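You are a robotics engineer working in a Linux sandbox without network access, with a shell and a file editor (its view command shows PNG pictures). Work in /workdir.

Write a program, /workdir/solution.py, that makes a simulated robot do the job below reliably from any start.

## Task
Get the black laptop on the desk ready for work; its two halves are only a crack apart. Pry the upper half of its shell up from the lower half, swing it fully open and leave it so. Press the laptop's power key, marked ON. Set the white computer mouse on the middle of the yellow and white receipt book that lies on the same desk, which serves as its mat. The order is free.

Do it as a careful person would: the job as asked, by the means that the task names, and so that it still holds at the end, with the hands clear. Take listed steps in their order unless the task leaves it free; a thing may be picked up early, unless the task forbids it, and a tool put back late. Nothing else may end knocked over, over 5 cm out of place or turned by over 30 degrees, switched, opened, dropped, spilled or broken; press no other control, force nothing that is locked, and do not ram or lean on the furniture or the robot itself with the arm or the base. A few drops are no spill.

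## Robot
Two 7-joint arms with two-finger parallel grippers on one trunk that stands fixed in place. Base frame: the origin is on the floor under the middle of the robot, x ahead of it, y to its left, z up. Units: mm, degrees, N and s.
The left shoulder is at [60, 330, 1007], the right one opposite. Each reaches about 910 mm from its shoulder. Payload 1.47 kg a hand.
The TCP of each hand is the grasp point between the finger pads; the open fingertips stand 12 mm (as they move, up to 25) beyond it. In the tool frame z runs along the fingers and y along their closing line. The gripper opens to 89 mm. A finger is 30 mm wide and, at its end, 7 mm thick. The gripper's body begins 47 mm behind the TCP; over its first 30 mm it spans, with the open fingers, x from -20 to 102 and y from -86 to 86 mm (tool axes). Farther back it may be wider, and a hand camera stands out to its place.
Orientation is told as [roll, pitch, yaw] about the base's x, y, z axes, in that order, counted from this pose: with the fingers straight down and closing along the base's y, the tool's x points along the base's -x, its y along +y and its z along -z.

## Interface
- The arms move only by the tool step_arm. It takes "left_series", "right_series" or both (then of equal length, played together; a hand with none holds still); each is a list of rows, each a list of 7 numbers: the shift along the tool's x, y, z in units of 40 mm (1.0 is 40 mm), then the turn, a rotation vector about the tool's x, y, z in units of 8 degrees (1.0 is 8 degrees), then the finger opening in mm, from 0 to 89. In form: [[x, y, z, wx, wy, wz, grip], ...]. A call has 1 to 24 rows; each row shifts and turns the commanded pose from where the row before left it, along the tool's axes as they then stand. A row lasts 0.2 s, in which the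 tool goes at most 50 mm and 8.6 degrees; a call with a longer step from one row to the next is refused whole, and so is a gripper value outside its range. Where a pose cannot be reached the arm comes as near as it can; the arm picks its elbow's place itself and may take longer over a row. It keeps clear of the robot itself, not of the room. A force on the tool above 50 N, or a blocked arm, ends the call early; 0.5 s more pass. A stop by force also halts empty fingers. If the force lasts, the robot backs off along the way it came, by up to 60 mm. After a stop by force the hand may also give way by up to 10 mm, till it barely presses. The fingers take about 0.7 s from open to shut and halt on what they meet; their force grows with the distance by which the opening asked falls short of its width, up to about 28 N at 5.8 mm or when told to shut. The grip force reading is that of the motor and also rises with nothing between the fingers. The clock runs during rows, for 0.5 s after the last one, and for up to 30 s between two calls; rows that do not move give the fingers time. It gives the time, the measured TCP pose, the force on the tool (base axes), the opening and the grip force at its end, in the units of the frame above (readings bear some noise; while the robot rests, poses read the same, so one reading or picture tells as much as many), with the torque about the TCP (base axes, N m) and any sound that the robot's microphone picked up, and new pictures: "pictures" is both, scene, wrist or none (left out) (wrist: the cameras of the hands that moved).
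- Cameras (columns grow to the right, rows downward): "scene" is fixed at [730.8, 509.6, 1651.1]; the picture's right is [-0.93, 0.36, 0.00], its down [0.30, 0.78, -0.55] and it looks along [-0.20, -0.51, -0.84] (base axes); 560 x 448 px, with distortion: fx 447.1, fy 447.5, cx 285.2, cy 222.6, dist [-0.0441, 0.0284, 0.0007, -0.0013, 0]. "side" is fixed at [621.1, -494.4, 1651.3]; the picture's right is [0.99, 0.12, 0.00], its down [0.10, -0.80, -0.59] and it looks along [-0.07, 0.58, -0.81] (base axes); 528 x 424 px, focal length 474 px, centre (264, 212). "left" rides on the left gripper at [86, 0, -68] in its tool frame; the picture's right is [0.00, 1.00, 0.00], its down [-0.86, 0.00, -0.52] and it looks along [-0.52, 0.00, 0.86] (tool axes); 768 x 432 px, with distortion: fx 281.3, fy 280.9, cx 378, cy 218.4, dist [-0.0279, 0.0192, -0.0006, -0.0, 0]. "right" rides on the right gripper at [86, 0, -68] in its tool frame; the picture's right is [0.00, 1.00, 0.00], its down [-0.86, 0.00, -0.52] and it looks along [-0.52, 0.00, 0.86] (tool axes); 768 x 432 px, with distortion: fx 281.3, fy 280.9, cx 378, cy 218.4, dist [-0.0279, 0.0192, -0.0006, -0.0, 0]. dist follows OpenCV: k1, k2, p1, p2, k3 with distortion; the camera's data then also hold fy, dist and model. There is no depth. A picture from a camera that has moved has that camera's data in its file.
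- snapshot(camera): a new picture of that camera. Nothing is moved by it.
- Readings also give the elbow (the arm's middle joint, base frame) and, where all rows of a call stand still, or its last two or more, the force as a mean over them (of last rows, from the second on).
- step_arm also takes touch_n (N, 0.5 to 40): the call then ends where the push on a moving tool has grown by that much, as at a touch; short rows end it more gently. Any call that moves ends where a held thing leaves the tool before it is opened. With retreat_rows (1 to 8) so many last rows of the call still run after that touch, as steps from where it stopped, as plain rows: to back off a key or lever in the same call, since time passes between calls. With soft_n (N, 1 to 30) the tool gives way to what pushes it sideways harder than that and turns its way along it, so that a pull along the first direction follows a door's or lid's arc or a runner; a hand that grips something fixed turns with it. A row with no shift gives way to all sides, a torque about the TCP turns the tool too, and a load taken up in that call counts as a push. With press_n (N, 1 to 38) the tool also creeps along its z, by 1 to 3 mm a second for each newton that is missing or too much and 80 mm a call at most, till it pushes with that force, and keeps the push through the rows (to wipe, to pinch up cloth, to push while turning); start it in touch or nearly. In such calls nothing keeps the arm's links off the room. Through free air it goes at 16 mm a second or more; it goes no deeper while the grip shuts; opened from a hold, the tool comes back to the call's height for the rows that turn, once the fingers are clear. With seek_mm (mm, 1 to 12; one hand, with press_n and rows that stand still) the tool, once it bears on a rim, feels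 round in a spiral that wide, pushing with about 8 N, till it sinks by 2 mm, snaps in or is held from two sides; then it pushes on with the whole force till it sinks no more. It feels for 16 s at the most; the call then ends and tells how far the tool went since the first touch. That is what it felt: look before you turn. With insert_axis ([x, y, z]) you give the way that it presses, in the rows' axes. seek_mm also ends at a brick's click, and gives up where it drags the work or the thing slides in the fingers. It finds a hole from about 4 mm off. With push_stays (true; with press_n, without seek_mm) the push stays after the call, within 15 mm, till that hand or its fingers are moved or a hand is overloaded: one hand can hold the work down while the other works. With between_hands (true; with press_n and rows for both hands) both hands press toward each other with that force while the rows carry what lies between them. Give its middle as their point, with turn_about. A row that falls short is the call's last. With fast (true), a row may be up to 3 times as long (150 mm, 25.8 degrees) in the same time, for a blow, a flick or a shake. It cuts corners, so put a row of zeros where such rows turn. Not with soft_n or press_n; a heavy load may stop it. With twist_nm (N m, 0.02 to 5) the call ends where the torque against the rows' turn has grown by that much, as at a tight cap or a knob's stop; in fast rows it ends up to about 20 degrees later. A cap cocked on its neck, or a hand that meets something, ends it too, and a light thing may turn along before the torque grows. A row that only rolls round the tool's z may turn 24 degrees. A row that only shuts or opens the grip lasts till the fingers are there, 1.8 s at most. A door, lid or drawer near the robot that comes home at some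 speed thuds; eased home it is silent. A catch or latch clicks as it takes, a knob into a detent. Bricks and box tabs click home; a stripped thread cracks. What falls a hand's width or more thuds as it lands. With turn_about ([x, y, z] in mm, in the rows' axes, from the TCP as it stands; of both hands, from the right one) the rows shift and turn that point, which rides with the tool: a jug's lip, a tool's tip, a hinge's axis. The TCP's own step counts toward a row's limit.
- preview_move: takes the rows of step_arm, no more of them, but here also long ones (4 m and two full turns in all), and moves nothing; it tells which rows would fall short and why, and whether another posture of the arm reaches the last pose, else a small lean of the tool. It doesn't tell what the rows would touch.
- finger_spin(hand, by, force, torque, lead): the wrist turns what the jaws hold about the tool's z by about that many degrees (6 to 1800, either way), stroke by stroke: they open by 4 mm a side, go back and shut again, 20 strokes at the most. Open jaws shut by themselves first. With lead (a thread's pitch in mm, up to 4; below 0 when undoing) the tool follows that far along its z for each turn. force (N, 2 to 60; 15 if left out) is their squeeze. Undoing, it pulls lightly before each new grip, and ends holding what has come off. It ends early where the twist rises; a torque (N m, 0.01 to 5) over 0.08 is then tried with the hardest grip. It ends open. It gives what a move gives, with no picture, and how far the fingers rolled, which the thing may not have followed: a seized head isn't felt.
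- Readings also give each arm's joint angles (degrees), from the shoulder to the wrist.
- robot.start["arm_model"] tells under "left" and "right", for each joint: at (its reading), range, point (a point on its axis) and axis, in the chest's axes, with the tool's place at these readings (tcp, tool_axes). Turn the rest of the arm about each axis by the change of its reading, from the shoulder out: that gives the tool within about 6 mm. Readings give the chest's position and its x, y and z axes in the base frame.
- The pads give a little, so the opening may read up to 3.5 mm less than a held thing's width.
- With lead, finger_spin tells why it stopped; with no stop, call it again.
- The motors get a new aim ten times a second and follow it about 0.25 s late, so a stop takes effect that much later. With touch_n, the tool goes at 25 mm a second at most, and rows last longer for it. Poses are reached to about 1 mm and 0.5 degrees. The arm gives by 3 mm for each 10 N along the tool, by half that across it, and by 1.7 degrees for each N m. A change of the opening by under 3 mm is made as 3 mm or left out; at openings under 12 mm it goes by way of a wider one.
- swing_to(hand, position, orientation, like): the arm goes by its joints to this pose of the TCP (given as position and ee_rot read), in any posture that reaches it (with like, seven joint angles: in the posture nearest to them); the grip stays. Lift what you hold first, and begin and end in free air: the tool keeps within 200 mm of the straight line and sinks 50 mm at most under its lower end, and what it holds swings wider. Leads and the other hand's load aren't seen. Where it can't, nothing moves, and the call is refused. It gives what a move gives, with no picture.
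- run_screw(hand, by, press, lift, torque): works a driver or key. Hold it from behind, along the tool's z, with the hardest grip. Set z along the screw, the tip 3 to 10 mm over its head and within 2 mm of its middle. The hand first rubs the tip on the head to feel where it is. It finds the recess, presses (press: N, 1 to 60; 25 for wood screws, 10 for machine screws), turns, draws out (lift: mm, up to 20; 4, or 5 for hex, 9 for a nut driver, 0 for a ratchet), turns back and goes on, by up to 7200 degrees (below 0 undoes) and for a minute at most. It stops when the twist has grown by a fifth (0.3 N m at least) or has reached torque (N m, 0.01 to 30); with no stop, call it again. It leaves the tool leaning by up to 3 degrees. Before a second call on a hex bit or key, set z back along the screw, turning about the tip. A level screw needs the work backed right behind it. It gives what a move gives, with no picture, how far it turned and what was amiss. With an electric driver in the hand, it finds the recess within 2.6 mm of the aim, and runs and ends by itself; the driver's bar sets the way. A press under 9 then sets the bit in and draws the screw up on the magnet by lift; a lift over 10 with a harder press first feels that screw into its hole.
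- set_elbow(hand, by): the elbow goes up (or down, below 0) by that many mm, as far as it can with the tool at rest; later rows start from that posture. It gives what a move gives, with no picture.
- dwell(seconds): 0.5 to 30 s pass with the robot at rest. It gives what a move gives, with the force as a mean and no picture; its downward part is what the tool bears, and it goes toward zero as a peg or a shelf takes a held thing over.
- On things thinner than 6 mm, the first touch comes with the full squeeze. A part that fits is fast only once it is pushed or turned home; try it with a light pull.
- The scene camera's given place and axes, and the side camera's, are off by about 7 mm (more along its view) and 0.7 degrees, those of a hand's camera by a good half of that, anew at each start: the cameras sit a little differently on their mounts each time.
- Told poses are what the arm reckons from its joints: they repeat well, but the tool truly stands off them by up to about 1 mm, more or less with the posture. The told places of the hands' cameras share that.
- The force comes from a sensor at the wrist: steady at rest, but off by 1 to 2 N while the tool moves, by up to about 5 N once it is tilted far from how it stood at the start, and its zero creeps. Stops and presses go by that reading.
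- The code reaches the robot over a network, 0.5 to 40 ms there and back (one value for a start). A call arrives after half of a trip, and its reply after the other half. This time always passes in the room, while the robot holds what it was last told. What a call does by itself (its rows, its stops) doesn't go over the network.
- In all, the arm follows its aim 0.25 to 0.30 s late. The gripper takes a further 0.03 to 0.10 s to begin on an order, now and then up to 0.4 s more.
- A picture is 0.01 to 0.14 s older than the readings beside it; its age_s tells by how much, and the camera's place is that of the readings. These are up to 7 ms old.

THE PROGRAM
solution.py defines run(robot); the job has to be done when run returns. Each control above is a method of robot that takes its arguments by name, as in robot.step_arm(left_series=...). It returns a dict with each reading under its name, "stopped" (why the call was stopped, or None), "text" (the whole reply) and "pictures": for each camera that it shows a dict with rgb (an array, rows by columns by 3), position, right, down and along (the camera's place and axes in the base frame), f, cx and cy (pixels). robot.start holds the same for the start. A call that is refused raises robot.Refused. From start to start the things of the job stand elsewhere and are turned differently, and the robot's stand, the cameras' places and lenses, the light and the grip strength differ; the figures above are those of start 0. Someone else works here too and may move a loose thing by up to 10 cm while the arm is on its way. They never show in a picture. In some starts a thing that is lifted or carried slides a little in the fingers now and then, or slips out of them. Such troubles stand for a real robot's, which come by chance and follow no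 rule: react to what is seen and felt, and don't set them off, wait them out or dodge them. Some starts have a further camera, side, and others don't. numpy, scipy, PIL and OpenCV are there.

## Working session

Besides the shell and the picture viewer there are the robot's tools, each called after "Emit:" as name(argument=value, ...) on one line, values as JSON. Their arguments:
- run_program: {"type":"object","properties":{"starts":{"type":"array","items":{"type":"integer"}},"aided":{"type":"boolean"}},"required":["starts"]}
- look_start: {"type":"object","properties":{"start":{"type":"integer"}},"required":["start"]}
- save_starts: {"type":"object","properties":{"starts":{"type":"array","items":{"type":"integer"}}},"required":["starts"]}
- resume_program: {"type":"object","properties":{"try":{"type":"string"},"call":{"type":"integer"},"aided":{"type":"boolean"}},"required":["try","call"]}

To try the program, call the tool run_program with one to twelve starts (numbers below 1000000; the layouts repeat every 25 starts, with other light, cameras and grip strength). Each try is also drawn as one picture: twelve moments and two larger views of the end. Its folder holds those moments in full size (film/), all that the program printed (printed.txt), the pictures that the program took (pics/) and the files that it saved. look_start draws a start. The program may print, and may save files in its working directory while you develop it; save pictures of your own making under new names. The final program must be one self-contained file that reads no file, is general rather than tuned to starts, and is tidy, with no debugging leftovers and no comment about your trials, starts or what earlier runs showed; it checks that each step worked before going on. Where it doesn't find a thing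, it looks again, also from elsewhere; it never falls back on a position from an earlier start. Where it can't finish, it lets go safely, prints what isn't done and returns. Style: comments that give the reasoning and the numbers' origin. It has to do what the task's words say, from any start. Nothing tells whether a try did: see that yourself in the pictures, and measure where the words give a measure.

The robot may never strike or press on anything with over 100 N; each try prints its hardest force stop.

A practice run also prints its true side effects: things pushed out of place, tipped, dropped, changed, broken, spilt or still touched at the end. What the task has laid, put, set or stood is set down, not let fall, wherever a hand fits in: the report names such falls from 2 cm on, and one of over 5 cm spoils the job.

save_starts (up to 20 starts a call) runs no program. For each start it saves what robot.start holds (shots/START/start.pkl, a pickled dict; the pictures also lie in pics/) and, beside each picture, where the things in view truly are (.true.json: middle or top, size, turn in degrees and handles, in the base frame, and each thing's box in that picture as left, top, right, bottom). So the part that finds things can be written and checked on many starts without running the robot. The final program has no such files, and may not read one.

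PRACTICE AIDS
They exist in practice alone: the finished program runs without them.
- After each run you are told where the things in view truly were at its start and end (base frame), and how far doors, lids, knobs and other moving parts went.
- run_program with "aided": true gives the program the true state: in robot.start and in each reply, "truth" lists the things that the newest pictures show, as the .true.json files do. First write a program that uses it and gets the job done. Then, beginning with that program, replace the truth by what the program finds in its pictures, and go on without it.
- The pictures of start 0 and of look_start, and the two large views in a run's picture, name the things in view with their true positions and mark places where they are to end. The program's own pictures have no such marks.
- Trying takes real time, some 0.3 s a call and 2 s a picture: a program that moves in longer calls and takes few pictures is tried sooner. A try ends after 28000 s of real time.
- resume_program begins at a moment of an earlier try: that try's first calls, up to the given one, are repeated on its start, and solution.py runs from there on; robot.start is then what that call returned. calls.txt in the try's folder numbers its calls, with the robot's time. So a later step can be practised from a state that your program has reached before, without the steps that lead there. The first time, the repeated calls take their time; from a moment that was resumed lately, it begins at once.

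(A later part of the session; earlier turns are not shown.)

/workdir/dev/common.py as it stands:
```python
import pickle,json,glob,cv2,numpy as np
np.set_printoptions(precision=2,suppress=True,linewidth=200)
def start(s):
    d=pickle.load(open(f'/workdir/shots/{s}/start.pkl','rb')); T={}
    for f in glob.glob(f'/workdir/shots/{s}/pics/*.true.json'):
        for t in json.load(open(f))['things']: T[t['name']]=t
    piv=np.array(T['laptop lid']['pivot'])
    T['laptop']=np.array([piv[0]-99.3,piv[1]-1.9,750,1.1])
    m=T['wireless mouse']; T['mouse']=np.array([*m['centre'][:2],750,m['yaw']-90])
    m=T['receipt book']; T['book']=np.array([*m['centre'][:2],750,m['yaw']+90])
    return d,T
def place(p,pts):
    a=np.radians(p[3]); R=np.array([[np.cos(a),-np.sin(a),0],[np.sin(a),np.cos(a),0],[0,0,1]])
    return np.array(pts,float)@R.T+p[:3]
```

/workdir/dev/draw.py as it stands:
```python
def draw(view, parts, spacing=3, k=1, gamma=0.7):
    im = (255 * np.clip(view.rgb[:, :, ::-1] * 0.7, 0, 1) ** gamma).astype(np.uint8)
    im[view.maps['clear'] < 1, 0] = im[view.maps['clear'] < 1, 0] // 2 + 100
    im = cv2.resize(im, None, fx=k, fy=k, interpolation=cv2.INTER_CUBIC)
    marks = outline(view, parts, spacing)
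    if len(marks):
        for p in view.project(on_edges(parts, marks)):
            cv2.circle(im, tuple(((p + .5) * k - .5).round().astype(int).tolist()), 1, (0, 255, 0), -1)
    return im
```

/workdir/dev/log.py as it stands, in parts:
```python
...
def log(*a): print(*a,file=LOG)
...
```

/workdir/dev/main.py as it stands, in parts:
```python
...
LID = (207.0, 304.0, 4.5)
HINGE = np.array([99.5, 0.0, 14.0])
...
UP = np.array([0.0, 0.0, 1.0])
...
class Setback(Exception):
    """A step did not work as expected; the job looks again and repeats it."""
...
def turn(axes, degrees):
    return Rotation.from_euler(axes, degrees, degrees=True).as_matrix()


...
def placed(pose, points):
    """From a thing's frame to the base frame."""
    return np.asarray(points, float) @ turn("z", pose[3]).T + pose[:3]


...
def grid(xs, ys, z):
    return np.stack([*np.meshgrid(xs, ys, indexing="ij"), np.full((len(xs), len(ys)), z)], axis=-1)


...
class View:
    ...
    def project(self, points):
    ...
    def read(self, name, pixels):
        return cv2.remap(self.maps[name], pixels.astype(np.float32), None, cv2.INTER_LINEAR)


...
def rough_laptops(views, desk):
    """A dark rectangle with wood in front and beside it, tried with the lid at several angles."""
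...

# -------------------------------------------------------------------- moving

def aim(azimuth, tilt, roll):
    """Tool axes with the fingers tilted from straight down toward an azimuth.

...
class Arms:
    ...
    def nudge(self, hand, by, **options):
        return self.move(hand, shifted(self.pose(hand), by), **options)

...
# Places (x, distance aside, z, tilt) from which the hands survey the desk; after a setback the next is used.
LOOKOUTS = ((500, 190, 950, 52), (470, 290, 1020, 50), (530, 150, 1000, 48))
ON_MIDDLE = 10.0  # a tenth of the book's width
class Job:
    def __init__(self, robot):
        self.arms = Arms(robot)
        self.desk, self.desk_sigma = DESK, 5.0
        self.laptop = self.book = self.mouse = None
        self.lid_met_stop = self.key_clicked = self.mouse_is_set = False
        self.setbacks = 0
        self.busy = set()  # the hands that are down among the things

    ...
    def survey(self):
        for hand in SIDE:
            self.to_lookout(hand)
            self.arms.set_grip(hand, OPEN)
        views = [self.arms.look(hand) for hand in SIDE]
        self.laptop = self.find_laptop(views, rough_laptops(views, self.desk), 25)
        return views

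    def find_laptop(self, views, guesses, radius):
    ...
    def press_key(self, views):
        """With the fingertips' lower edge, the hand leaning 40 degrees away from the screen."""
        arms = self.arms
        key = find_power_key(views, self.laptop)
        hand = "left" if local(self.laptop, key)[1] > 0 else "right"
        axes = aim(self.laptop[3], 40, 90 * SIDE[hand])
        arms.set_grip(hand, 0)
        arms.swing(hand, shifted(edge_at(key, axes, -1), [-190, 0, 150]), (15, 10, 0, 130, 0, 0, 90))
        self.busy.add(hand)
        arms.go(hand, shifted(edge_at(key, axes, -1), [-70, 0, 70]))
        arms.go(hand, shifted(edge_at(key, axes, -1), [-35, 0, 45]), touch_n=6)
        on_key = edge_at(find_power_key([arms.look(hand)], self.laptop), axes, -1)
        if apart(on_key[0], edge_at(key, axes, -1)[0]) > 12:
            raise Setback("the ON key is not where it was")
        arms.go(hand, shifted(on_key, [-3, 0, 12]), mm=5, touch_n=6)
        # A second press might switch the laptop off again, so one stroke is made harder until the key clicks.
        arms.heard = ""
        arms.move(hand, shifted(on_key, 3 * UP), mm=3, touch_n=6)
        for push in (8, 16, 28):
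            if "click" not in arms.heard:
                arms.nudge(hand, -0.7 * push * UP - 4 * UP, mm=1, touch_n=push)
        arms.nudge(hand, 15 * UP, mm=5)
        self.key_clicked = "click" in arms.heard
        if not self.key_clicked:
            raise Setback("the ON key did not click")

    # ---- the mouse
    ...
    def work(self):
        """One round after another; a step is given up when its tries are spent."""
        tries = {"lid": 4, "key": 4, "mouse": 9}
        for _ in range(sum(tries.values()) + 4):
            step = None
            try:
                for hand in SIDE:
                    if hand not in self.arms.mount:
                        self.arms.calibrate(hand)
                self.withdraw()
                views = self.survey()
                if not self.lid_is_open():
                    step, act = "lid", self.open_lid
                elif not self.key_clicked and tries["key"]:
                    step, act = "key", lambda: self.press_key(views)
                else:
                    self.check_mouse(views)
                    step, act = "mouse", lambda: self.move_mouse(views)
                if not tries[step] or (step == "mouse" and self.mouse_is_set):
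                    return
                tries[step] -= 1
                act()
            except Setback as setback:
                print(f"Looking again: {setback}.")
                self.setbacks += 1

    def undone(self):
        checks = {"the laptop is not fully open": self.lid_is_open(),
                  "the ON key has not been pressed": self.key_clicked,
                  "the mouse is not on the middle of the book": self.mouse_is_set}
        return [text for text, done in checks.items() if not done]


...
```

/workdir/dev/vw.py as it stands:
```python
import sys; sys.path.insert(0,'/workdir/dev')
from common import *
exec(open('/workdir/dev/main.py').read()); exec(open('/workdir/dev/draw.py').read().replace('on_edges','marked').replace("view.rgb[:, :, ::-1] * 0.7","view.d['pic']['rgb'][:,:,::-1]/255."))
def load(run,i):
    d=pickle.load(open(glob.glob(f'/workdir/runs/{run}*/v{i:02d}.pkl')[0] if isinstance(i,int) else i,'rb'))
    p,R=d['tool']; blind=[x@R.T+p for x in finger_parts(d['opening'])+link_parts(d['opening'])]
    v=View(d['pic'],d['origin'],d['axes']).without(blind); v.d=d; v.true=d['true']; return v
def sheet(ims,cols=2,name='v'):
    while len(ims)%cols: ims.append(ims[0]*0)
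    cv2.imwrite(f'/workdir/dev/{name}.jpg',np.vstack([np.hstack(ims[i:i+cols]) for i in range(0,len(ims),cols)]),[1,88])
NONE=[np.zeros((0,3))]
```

View /workdir/dev/v.jpg

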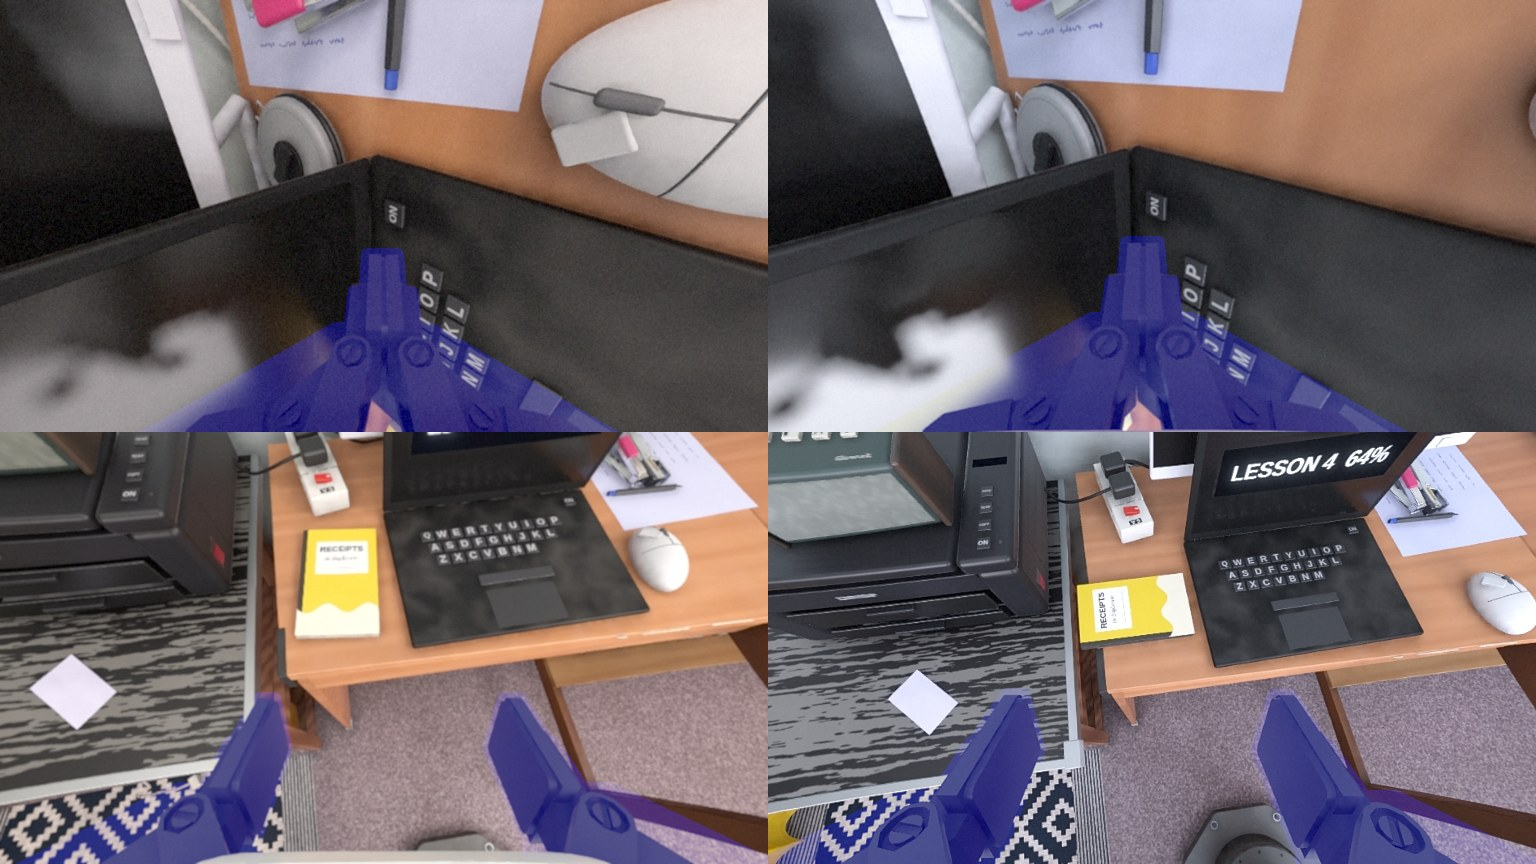

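```bash
cd /workdir && python - <<'E'
s=open('dev/main.py').read()
s=s.replace('''

# -------------------------------------------------------------------- moving
''','''

def screen_is_lit(views, laptop):
    """A screen that is off only mirrors the room, blurred; one that is on shows bright strokes under 13 mm wide."""
    screen = grid(np.arange(25 - LID[0], -25), np.arange(25 - LID[1] / 2, LID[1] / 2 - 25), 0.0)
    points = placed(laptop, screen @ turn("y", laptop[4]).T + HINGE)
    strokes = [cv2.morphologyEx(view.read("light", view.project(points)), cv2.MORPH_TOPHAT, np.ones((13, 13)))
               for view in views]
    return max(np.sum(map_ > 0.35) for map_ in strokes) > 200  # square mm: about two letters


# -------------------------------------------------------------------- moving
''')
s=s.replace('LOOKOUTS = ((500, 190, 950, 52), (470, 290, 1020, 50), (530, 150, 1000, 48))','LOOKOUTS = ((500, 190, 985, 56), (470, 290, 1020, 53), (530, 150, 1010, 52))')
s=s.replace('self.lid_met_stop = self.key_clicked = self.mouse_is_set = False','self.lid_met_stop = self.key_pressed = self.laptop_is_on = self.mouse_is_set = False')
s=s.replace('''rough_laptops(views, self.desk), 25)
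        return views''','''rough_laptops(views, self.desk), 25)
        self.laptop_is_on = screen_is_lit(views, self.laptop) and self.key_pressed
        return views''')
s=s.replace('''        arms.nudge(hand, 15 * UP, mm=5)
        self.key_clicked = "click" in arms.heard
        if not self.key_clicked:
            raise Setback("the ON key did not click")
''','''        self.key_pressed = True
        arms.nudge(hand, 15 * UP, mm=5)
''')
s=s.replace('tries = {"lid": 4, "key": 4, "mouse": 9}','tries = {"lid": 4, "key": 3, "mouse": 9}')
s=s.replace('elif not self.key_clicked and tries["key"]:','elif not self.laptop_is_on and tries["key"]:')
s=s.replace('"the ON key has not been pressed": self.key_clicked,','"the laptop is not switched on": self.laptop_is_on,')
open('dev/main.py','w').write(s)
l=open('dev/log.py').read()
l+='''
def screen_stats(views, laptop):
    screen = grid(np.arange(25 - LID[0], -25), np.arange(25 - LID[1] / 2, LID[1] / 2 - 25), 0.0)
    points = placed(laptop, screen @ turn("y", laptop[4]).T + HINGE)
    st=[cv2.morphologyEx(view.read("light", view.project(points)), cv2.MORPH_TOPHAT, np.ones((13, 13))) for view in views]
    return [[int((m>t).sum()) for t in (.2,.35,.5,.7)] for m in st]
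_lit=screen_is_lit
def screen_is_lit(views,laptop):
    r=_lit(views,laptop); log('v%02d'%(CNT[0]-1),'screen',r,screen_stats(views,laptop)); return r
'''
open('dev/log.py','w').write(l)
E
cat dev/main.py dev/log.py > solution.py
python - <<'E'
exec(open('/workdir/dev/vw.py').read())
l=open('/workdir/dev/log.py').read(); exec(l[l.index('def screen_stats'):l.index('_lit=')])
for r,ii in (('012_start0',(4,7)),('012_start21',(4,7,10)),('012_start11',(4,7,11)),('012_start14',(4,7)),('011',(4,7,11,16))):
    for i in ii:
        vs=[load(r,i),load(r,i+1)]; print(r,i,screen_stats(vs,vs[1].true['laptop']))
E
```

```text
012_start0 4 [[0, 0, 0, 0], [0, 0, 0, 0]]
012_start0 7 [[285, 214, 169, 122], [101, 80, 54, 24]]
012_start21 4 [[0, 0, 0, 0], [0, 0, 0, 0]]
012_start21 7 [[2329, 2043, 1802, 1455], [2666, 2284, 2026, 1611]]
012_start21 10 [[3277, 2700, 2056, 1161], [3069, 2567, 2083, 1421]]
012_start11 4 [[0, 0, 0, 0], [0, 0, 0, 0]]
012_start11 7 [[2895, 2475, 2158, 1644], [2692, 2281, 1889, 1279]]
012_start11 11 [[2987, 2438, 1978, 1190], [3066, 2402, 1718, 683]]
012_start14 4 [[0, 0, 0, 0], [0, 0, 0, 0]]
012_start14 7 [[2597, 2239, 1897, 1407], [2727, 2313, 2031, 1533]]
011 4 [[0, 0, 0, 0], [0, 0, 0, 0]]
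011 7 [[0, 0, 0, 0], [236, 179, 158, 113]]
011 11 [[2573, 2164, 1767, 1144], [2610, 2093, 1621, 967]]
011 16 [[2684, 2239, 1845, 1212], [2536, 2012, 1590, 951]]
```

Emit:
run_program(starts=[1,2,3,4,5,6], aided=true)

```text
start 1: the program ran to its end; ended at 206 s after 142 calls; force stops 0; side effects: none; picture: runs/013_start1/film.png
truly, at the start (base frame, mm): laptop lid middle [668.0, -14.0, 784.0], turned to 10.0 degrees (shut 0.0, open 95.0); wireless mouse middle [605.0, -292.0, 760.0], turned 8.0 degrees; receipt book middle [610.0, 248.0, 755.0], turned -94.0 degrees
truly, at the end (base frame, mm): laptop lid middle [786.0, -5.0, 866.0], turned to 95.0 degrees (shut 0.0, open 95.0); laptop power key middle [762.0, -127.0, 760.0], slid to -0.0 (shut 0.0, open 2.0); wireless mouse middle [612.0, 248.0, 770.0], turned 81.0 degrees; receipt book middle [610.0, 248.0, 755.0], turned -94.0 degrees; left mouse button middle [640.0, 256.0, 785.0], slid to -0.0 (shut 0.0, open 2.0); laptop z key middle [677.0, 77.0, 760.0], slid to -0.0 (shut 0.0, open 2.0); laptop x key middle [679.0, 56.0, 760.0], slid to -0.0 (shut 0.0, open 2.0); laptop a key middle [697.0, 84.0, 760.0], slid to -0.0 (shut 0.0, open 2.0); printer power key middle [711.0, 396.0, 864.0], slid to -0.0 (shut 0.0, open 2.0); laptop space key middle [643.0, -13.0, 760.0], slid to -0.0 (shut 0.0, open 2.0); laptop m key middle [684.0, -46.0, 760.0], slid to -0.0 (shut 0.0, open 2.0); laptop l key middle [707.0, -80.0, 760.0], slid to -0.0 (shut 0.0, open 2.0); laptop s key middle [699.0, 63.0, 760.0], slid to -0.0 (shut 0.0, open 2.0); laptop c key middle [680.0, 36.0, 760.0], slid to -0.0 (shut 0.0, open 2.0); laptop q key middle [718.0, 91.0, 760.0], slid to -0.0 (shut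 0.0, open 2.0); laptop k key middle [706.0, -59.0, 760.0], slid to -0.0 (shut 0.0, open 2.0)
truly, parts that move: laptop lid turns from 0 (shut) to 95 (open) degrees: 10 at the start, 9.8 to 95 on the way, 95 at the end; left mouse button slides from 0 (shut) to 2 (open) mm: -0 at the start, -0 to -0 on the way, -0 at the end; computer power key slides from 0 (shut) to 2 (open) mm: -0 at the start, -0 to -0 on the way, -0 at the end; computer screen turns from -6 (shut) to 8 (open) degrees: -0 at the start, -0 to -0 on the way, -0 at the end; printer power key slides from 0 (shut) to 2 (open) mm: -0 at the start, -0 to -0 on the way, -0 at the end; printer copy key slides from 0 (shut) to 2 (open) mm: -0 at the start, -0 to -0 on the way, -0 at the end; printer test page key slides from 0 (shut) to 2 (open) mm: -0 at the start, -0 to -0 on the way, -0 at the end; printer head cleaning key slides from 0 (shut) to 2 (open) mm: -0 at the start, -0 to -0 on the way, -0 at the end
The laptop is open and on, and the mouse is on the book.

start 2: the program ran to its end; ended at 201 s after 140 calls; force stops 0; side effects: none; picture: runs/013_start2/film.png
truly, at the start (base frame, mm): laptop lid middle [668.0, -14.0, 784.0], turned to 10.0 degrees (shut 0.0, open 95.0); wireless mouse middle [649.0, -271.0, 760.0], turned -57.0 degrees; receipt book middle [616.0, 213.0, 755.0], turned -94.0 degrees
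truly, at the end (base frame, mm): laptop lid middle [780.0, -10.0, 866.0], turned to 95.0 degrees (shut 0.0, open 95.0); laptop power key middle [752.0, -131.0, 760.0], slid to -0.0 (shut 0.0, open 2.0); wireless mouse middle [612.0, 215.0, 770.0], turned -102.0 degrees; receipt book middle [616.0, 213.0, 755.0], turned -94.0 degrees; left mouse button middle [583.0, 208.0, 784.0], slid to -0.0 (shut 0.0, open 2.0); printer power key middle [711.0, 396.0, 864.0], slid to -0.0 (shut 0.0, open 2.0); printer copy key middle [737.0, 396.0, 864.0], slid to -0.0 (shut 0.0, open 2.0); keyboard a key middle [534.0, -512.0, 764.0], slid to -0.0 (shut 0.0, open 2.0); keyboard q key middle [556.0, -507.0, 764.0], slid to -0.0 (shut 0.0, open 2.0); keyboard z key middle [513.0, -520.0, 764.0], slid to -0.0 (shut 0.0, open 2.0); keyboard one key middle [577.0, -500.0, 764.0], slid to -0.0 (shut 0.0, open 2.0); printer test page key middle [763.0, 396.0, 864.0], slid to -0.0 (shut 0.0, open 2.0); keyboard s key middle [534.0, -532.0, 764.0], slid to -0.0 (shut 0.0, open 2.0); keyboard w key middle [556.0, -527.0, 764.0], slid to -0.0 (shut 0.0, open 2.0); keyboard esc key middle [598.0, -508.0, 764.0], slid to -0.0 (shut 0.0, open 2.0); keyboard two key middle [577.0, -520.0, 764.0], slid to -0.0 (shut 0.0, open 2.0)
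truly, parts that move: laptop lid turns from 0 (shut) to 95 (open) degrees: 10 at the start, 9.8 to 95 on the way, 95 at the end; left mouse button slides from 0 (shut) to 2 (open) mm: -0 at the start, -0 to -0 on the way, -0 at the end; computer power key slides from 0 (shut) to 2 (open) mm: -0 at the start, -0 to -0 on the way, -0 at the end; computer screen turns from -6 (shut) to 8 (open) degrees: -0 at the start, -0 to -0 on the way, -0 at the end; printer power key slides from 0 (shut) to 2 (open) mm: -0 at the start, -0 to -0 on the way, -0 at the end; printer copy key slides from 0 (shut) to 2 (open) mm: -0 at the start, -0 to -0 on the way, -0 at the end; printer test page key slides from 0 (shut) to 2 (open) mm: -0 at the start, -0 to -0 on the way, -0 at the end; speaker power key slides from 0 (shut) to 2 (open) mm: -0 at the start, -0 to -0 on the way, -0 at the end
Looking again: the mouse slipped out of the fingers.
The laptop is open and on, and the mouse is on the book.

start 3: the program ran to its end; ended at 236 s after 164 calls; force stops 0; side effects: none; picture: runs/013_start3/film.png
truly, at the start (base frame, mm): laptop lid middle [718.0, -64.0, 784.0], turned to 10.0 degrees (shut 0.0, open 95.0); wireless mouse middle [677.0, -317.0, 760.0], turned 52.0 degrees; receipt book middle [686.0, 189.0, 755.0], turned 64.0 degrees
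truly, at the end (base frame, mm): laptop lid middle [835.0, -56.0, 866.0], turned to 95.0 degrees (shut 0.0, open 95.0); laptop power key middle [811.0, -178.0, 760.0], slid to -0.0 (shut 0.0, open 2.0); wireless mouse middle [687.0, 190.0, 770.0], turned 76.0 degrees; receipt book middle [686.0, 189.0, 755.0], turned 64.0 degrees; printer power key middle [761.0, 346.0, 864.0], slid to -0.0 (shut 0.0, open 2.0); left mouse button middle [716.0, 195.0, 785.0], slid to -0.0 (shut 0.0, open 2.0); printer copy key middle [787.0, 346.0, 864.0], slid to -0.0 (shut 0.0, open 2.0); printer test page key middle [813.0, 346.0, 864.0], slid to -0.0 (shut 0.0, open 2.0); keyboard a key middle [584.0, -562.0, 764.0], slid to -0.0 (shut 0.0, open 2.0); keyboard z key middle [563.0, -570.0, 764.0], slid to -0.0 (shut 0.0, open 2.0); keyboard q key middle [606.0, -557.0, 764.0], slid to -0.0 (shut 0.0, open 2.0); keyboard one key middle [627.0, -550.0, 764.0], slid to -0.0 (shut 0.0, open 2.0); paper slip middle [624.0, 505.0, 720.0], its own corners [[615.0, 455.0, 720.0], [674.0, 520.0, 720.0], [634.0, 556.0, 720.0], [575.0, 491.0, 720.0]], 100% lying open; speaker power key middle [837.0, 431.0, 939.0], slid to -0.0 (shut 0.0, open 2.0); printer head cleaning key middle [839.0, 346.0, 864.0], slid to -0.0 (shut 0.0, open 2.0); keyboard s key middle [584.0, -582.0, 764.0], slid to -0.0 (shut 0.0, open 2.0)
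truly, parts that move: laptop lid turns from 0 (shut) to 95 (open) degrees: 10 at the start, 9.8 to 95 on the way, 95 at the end; left mouse button slides from 0 (shut) to 2 (open) mm: -0 at the start, -0 to -0 on the way, -0 at the end; computer screen turns from -6 (shut) to 8 (open) degrees: -0 at the start, -0 to -0 on the way, -0 at the end; computer power key slides from 0 (shut) to 2 (open) mm: -0 at the start, -0 to -0 on the way, -0 at the end; printer power key slides from 0 (shut) to 2 (open) mm: -0 at the start, -0 to -0 on the way, -0 at the end; printer copy key slides from 0 (shut) to 2 (open) mm: -0 at the start, -0 to -0 on the way, -0 at the end; printer test page key slides from 0 (shut) to 2 (open) mm: -0 at the start, -0 to -0 on the way, -0 at the end; printer head cleaning key slides from 0 (shut) to 2 (open) mm: -0 at the start, -0 to -0 on the way, -0 at the end
Looking again: the mouse is not seen.
The laptop is open and on, and the mouse is on the book.

start 4: the program ran to its end; ended at 245 s after 168 calls; force stops 0; side effects: none; picture: runs/013_start4/film.png
truly, at the start (base frame, mm): laptop lid middle [718.0, -14.0, 784.0], turned to 10.0 degrees (shut 0.0, open 95.0); wireless mouse middle [691.0, -264.0, 760.0], turned 148.0 degrees; receipt book middle [710.0, 235.0, 755.0], turned 0.0 degrees
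truly, at the end (base frame, mm): laptop lid middle [837.0, -3.0, 866.0], turned to 95.0 degrees (shut 0.0, open 95.0); laptop power key middle [815.0, -125.0, 760.0], slid to -0.0 (shut 0.0, open 2.0); wireless mouse middle [709.0, 235.0, 770.0], turned -98.0 degrees; receipt book middle [710.0, 235.0, 755.0], turned 0.0 degrees; left mouse button middle [681.0, 226.0, 784.0], slid to -0.0 (shut 0.0, open 2.0); laptop z key middle [728.0, 78.0, 760.0], slid to -0.0 (shut 0.0, open 2.0); laptop space key middle [695.0, -13.0, 760.0], slid to -0.0 (shut 0.0, open 2.0); laptop x key middle [729.0, 57.0, 760.0], slid to -0.0 (shut 0.0, open 2.0); laptop a key middle [748.0, 85.0, 760.0], slid to -0.0 (shut 0.0, open 2.0); laptop c key middle [731.0, 37.0, 760.0], slid to -0.0 (shut 0.0, open 2.0); laptop m key middle [736.0, -45.0, 760.0], slid to -0.0 (shut 0.0, open 2.0); laptop s key middle [749.0, 65.0, 760.0], slid to -0.0 (shut 0.0, open 2.0); laptop l key middle [759.0, -78.0, 760.0], slid to -0.0 (shut 0.0, open 2.0); laptop n key middle [735.0, -24.0, 760.0], slid to -0.0 (shut 0.0, open 2.0); laptop v key middle [732.0, 16.0, 760.0], slid to -0.0 (shut 0.0, open 2.0); laptop d key middle [751.0, 44.0, 760.0], slid to -0.0 (shut 0.0, open 2.0)
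truly, parts that move: laptop lid turns from 0 (shut) to 95 (open) degrees: 10 at the start, 9.8 to 95 on the way, 95 at the end; left mouse button slides from 0 (shut) to 2 (open) mm: -0 at the start, -0 to -0 on the way, -0 at the end; computer power key slides from 0 (shut) to 2 (open) mm: -0 at the start, -0 to -0 on the way, -0 at the end; computer screen turns from -6 (shut) to 8 (open) degrees: -0 at the start, -0 to -0 on the way, -0 at the end; printer power key slides from 0 (shut) to 2 (open) mm: -0 at the start, -0 to -0 on the way, -0 at the end; printer copy key slides from 0 (shut) to 2 (open) mm: -0 at the start, -0 to -0 on the way, -0 at the end; printer test page key slides from 0 (shut) to 2 (open) mm: -0 at the start, -0 to -0 on the way, -0 at the end; speaker power key slides from 0 (shut) to 2 (open) mm: -0 at the start, -0 to -0 on the way, -0 at the end
Looking again: the mouse is not seen.
Looking again: the mouse is not seen.
The laptop is open and on, and the mouse is on the book.

start 5: the program ran to its end; ended at 302 s after 211 calls; force stops 0; side effects: none; picture: runs/013_start5/film.png
truly, at the start (base frame, mm): laptop lid middle [718.0, -14.0, 784.0], turned to 10.0 degrees (shut 0.0, open 95.0); wireless mouse middle [660.0, -265.0, 760.0], turned -12.0 degrees; receipt book middle [710.0, 235.0, 755.0], turned 0.0 degrees
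truly, at the end (base frame, mm): laptop lid middle [830.0, -11.0, 866.0], turned to 95.0 degrees (shut 0.0, open 95.0); laptop power key middle [802.0, -132.0, 760.0], slid to -0.0 (shut 0.0, open 2.0); wireless mouse middle [711.0, 234.0, 770.0], turned 81.0 degrees; receipt book middle [710.0, 235.0, 755.0], turned 0.0 degrees; left mouse button middle [739.0, 242.0, 784.0], slid to -0.0 (shut 0.0, open 2.0); laptop space key middle [687.0, -14.0, 760.0], slid to -0.0 (shut 0.0, open 2.0); laptop z key middle [725.0, 75.0, 760.0], slid to -0.0 (shut 0.0, open 2.0); laptop x key middle [725.0, 54.0, 760.0], slid to -0.0 (shut 0.0, open 2.0); laptop m key middle [727.0, -48.0, 760.0], slid to -0.0 (shut 0.0, open 2.0); laptop a key middle [745.0, 81.0, 760.0], slid to -0.0 (shut 0.0, open 2.0); laptop c key middle [725.0, 34.0, 760.0], slid to -0.0 (shut 0.0, open 2.0); laptop l key middle [748.0, -83.0, 760.0], slid to -0.0 (shut 0.0, open 2.0); laptop n key middle [727.0, -28.0, 760.0], slid to -0.0 (shut 0.0, open 2.0); laptop s key middle [745.0, 60.0, 760.0], slid to -0.0 (shut 0.0, open 2.0); laptop k key middle [748.0, -62.0, 760.0], slid to -0.0 (shut 0.0, open 2.0); laptop v key middle [726.0, 13.0, 760.0], slid to -0.0 (shut 0.0, open 2.0)
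truly, parts that move: laptop lid turns from 0 (shut) to 95 (open) degrees: 10 at the start, 9.8 to 95 on the way, 95 at the end; left mouse button slides from 0 (shut) to 2 (open) mm: -0 at the start, -0 to -0 on the way, -0 at the end; computer power key slides from 0 (shut) to 2 (open) mm: -0 at the start, -0 to -0 on the way, -0 at the end; computer screen turns from -6 (shut) to 8 (open) degrees: -0 at the start, -0 to -0 on the way, -0 at the end; printer power key slides from 0 (shut) to 2 (open) mm: -0 at the start, -0 to -0 on the way, -0 at the end; printer copy key slides from 0 (shut) to 2 (open) mm: -0 at the start, -0 to -0 on the way, -0 at the end; printer test page key slides from 0 (shut) to 2 (open) mm: -0 at the start, -0 to -0 on the way, -0 at the end; speaker power key slides from 0 (shut) to 2 (open) mm: -0 at the start, -0 to -0 on the way, -0 at the end
Looking again: the laptop is not seen.
Looking again: the mouse is not seen.
The laptop is open and on, and the mouse is on the book.

start 6: the program ran to its end; ended at 195 s after 133 calls; force stops 0; side effects: none; picture: runs/013_start6/film.png
truly, at the start (base frame, mm): laptop lid middle [668.0, -14.0, 784.0], turned to 10.0 degrees (shut 0.0, open 95.0); wireless mouse middle [637.0, -274.0, 760.0], turned -90.0 degrees; receipt book middle [660.0, 235.0, 755.0], turned 0.0 degrees
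truly, at the end (base frame, mm): laptop lid middle [786.0, -5.0, 866.0], turned to 95.0 degrees (shut 0.0, open 95.0); laptop power key middle [762.0, -127.0, 760.0], slid to -0.0 (shut 0.0, open 2.0); wireless mouse middle [659.0, 234.0, 770.0], turned -49.0 degrees; receipt book middle [660.0, 235.0, 755.0], turned 0.0 degrees; printer power key middle [711.0, 396.0, 864.0], slid to -0.0 (shut 0.0, open 2.0); left mouse button middle [647.0, 208.0, 784.0], slid to -0.0 (shut 0.0, open 2.0); printer copy key middle [737.0, 396.0, 864.0], slid to -0.0 (shut 0.0, open 2.0); keyboard a key middle [534.0, -512.0, 764.0], slid to -0.0 (shut 0.0, open 2.0); keyboard q key middle [556.0, -507.0, 764.0], slid to -0.0 (shut 0.0, open 2.0); keyboard z key middle [513.0, -520.0, 764.0], slid to -0.0 (shut 0.0, open 2.0); keyboard one key middle [577.0, -500.0, 764.0], slid to -0.0 (shut 0.0, open 2.0); printer test page key middle [763.0, 396.0, 864.0], slid to -0.0 (shut 0.0, open 2.0); keyboard s key middle [534.0, -532.0, 764.0], slid to -0.0 (shut 0.0, open 2.0); keyboard w key middle [556.0, -527.0, 764.0], slid to -0.0 (shut 0.0, open 2.0); keyboard esc key middle [598.0, -508.0, 764.0], slid to -0.0 (shut 0.0, open 2.0); keyboard two key middle [577.0, -520.0, 764.0], slid to -0.0 (shut 0.0, open 2.0)
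truly, parts that move: laptop lid turns from 0 (shut) to 95 (open) degrees: 10 at the start, 9.8 to 95 on the way, 95 at the end; left mouse button slides from 0 (shut) to 2 (open) mm: -0 at the start, -0 to -0 on the way, -0 at the end; computer power key slides from 0 (shut) to 2 (open) mm: -0 at the start, -0 to -0 on the way, -0 at the end; computer screen turns from -6 (shut) to 8 (open) degrees: -0 at the start, -0 to -0 on the way, -0 at the end; printer power key slides from 0 (shut) to 2 (open) mm: -0 at the start, -0 to -0 on the way, -0 at the end; printer copy key slides from 0 (shut) to 2 (open) mm: -0 at the start, -0 to -0 on the way, -0 at the end; printer test page key slides from 0 (shut) to 2 (open) mm: -0 at the start, -0 to -0 on the way, -0 at the end; printer head cleaning key slides from 0 (shut) to 2 (open) mm: -0 at the start, -0 to -0 on the way, -0 at the end
Looking again: the mouse is not seen.
The laptop is open and on, and the mouse is on the book.
```

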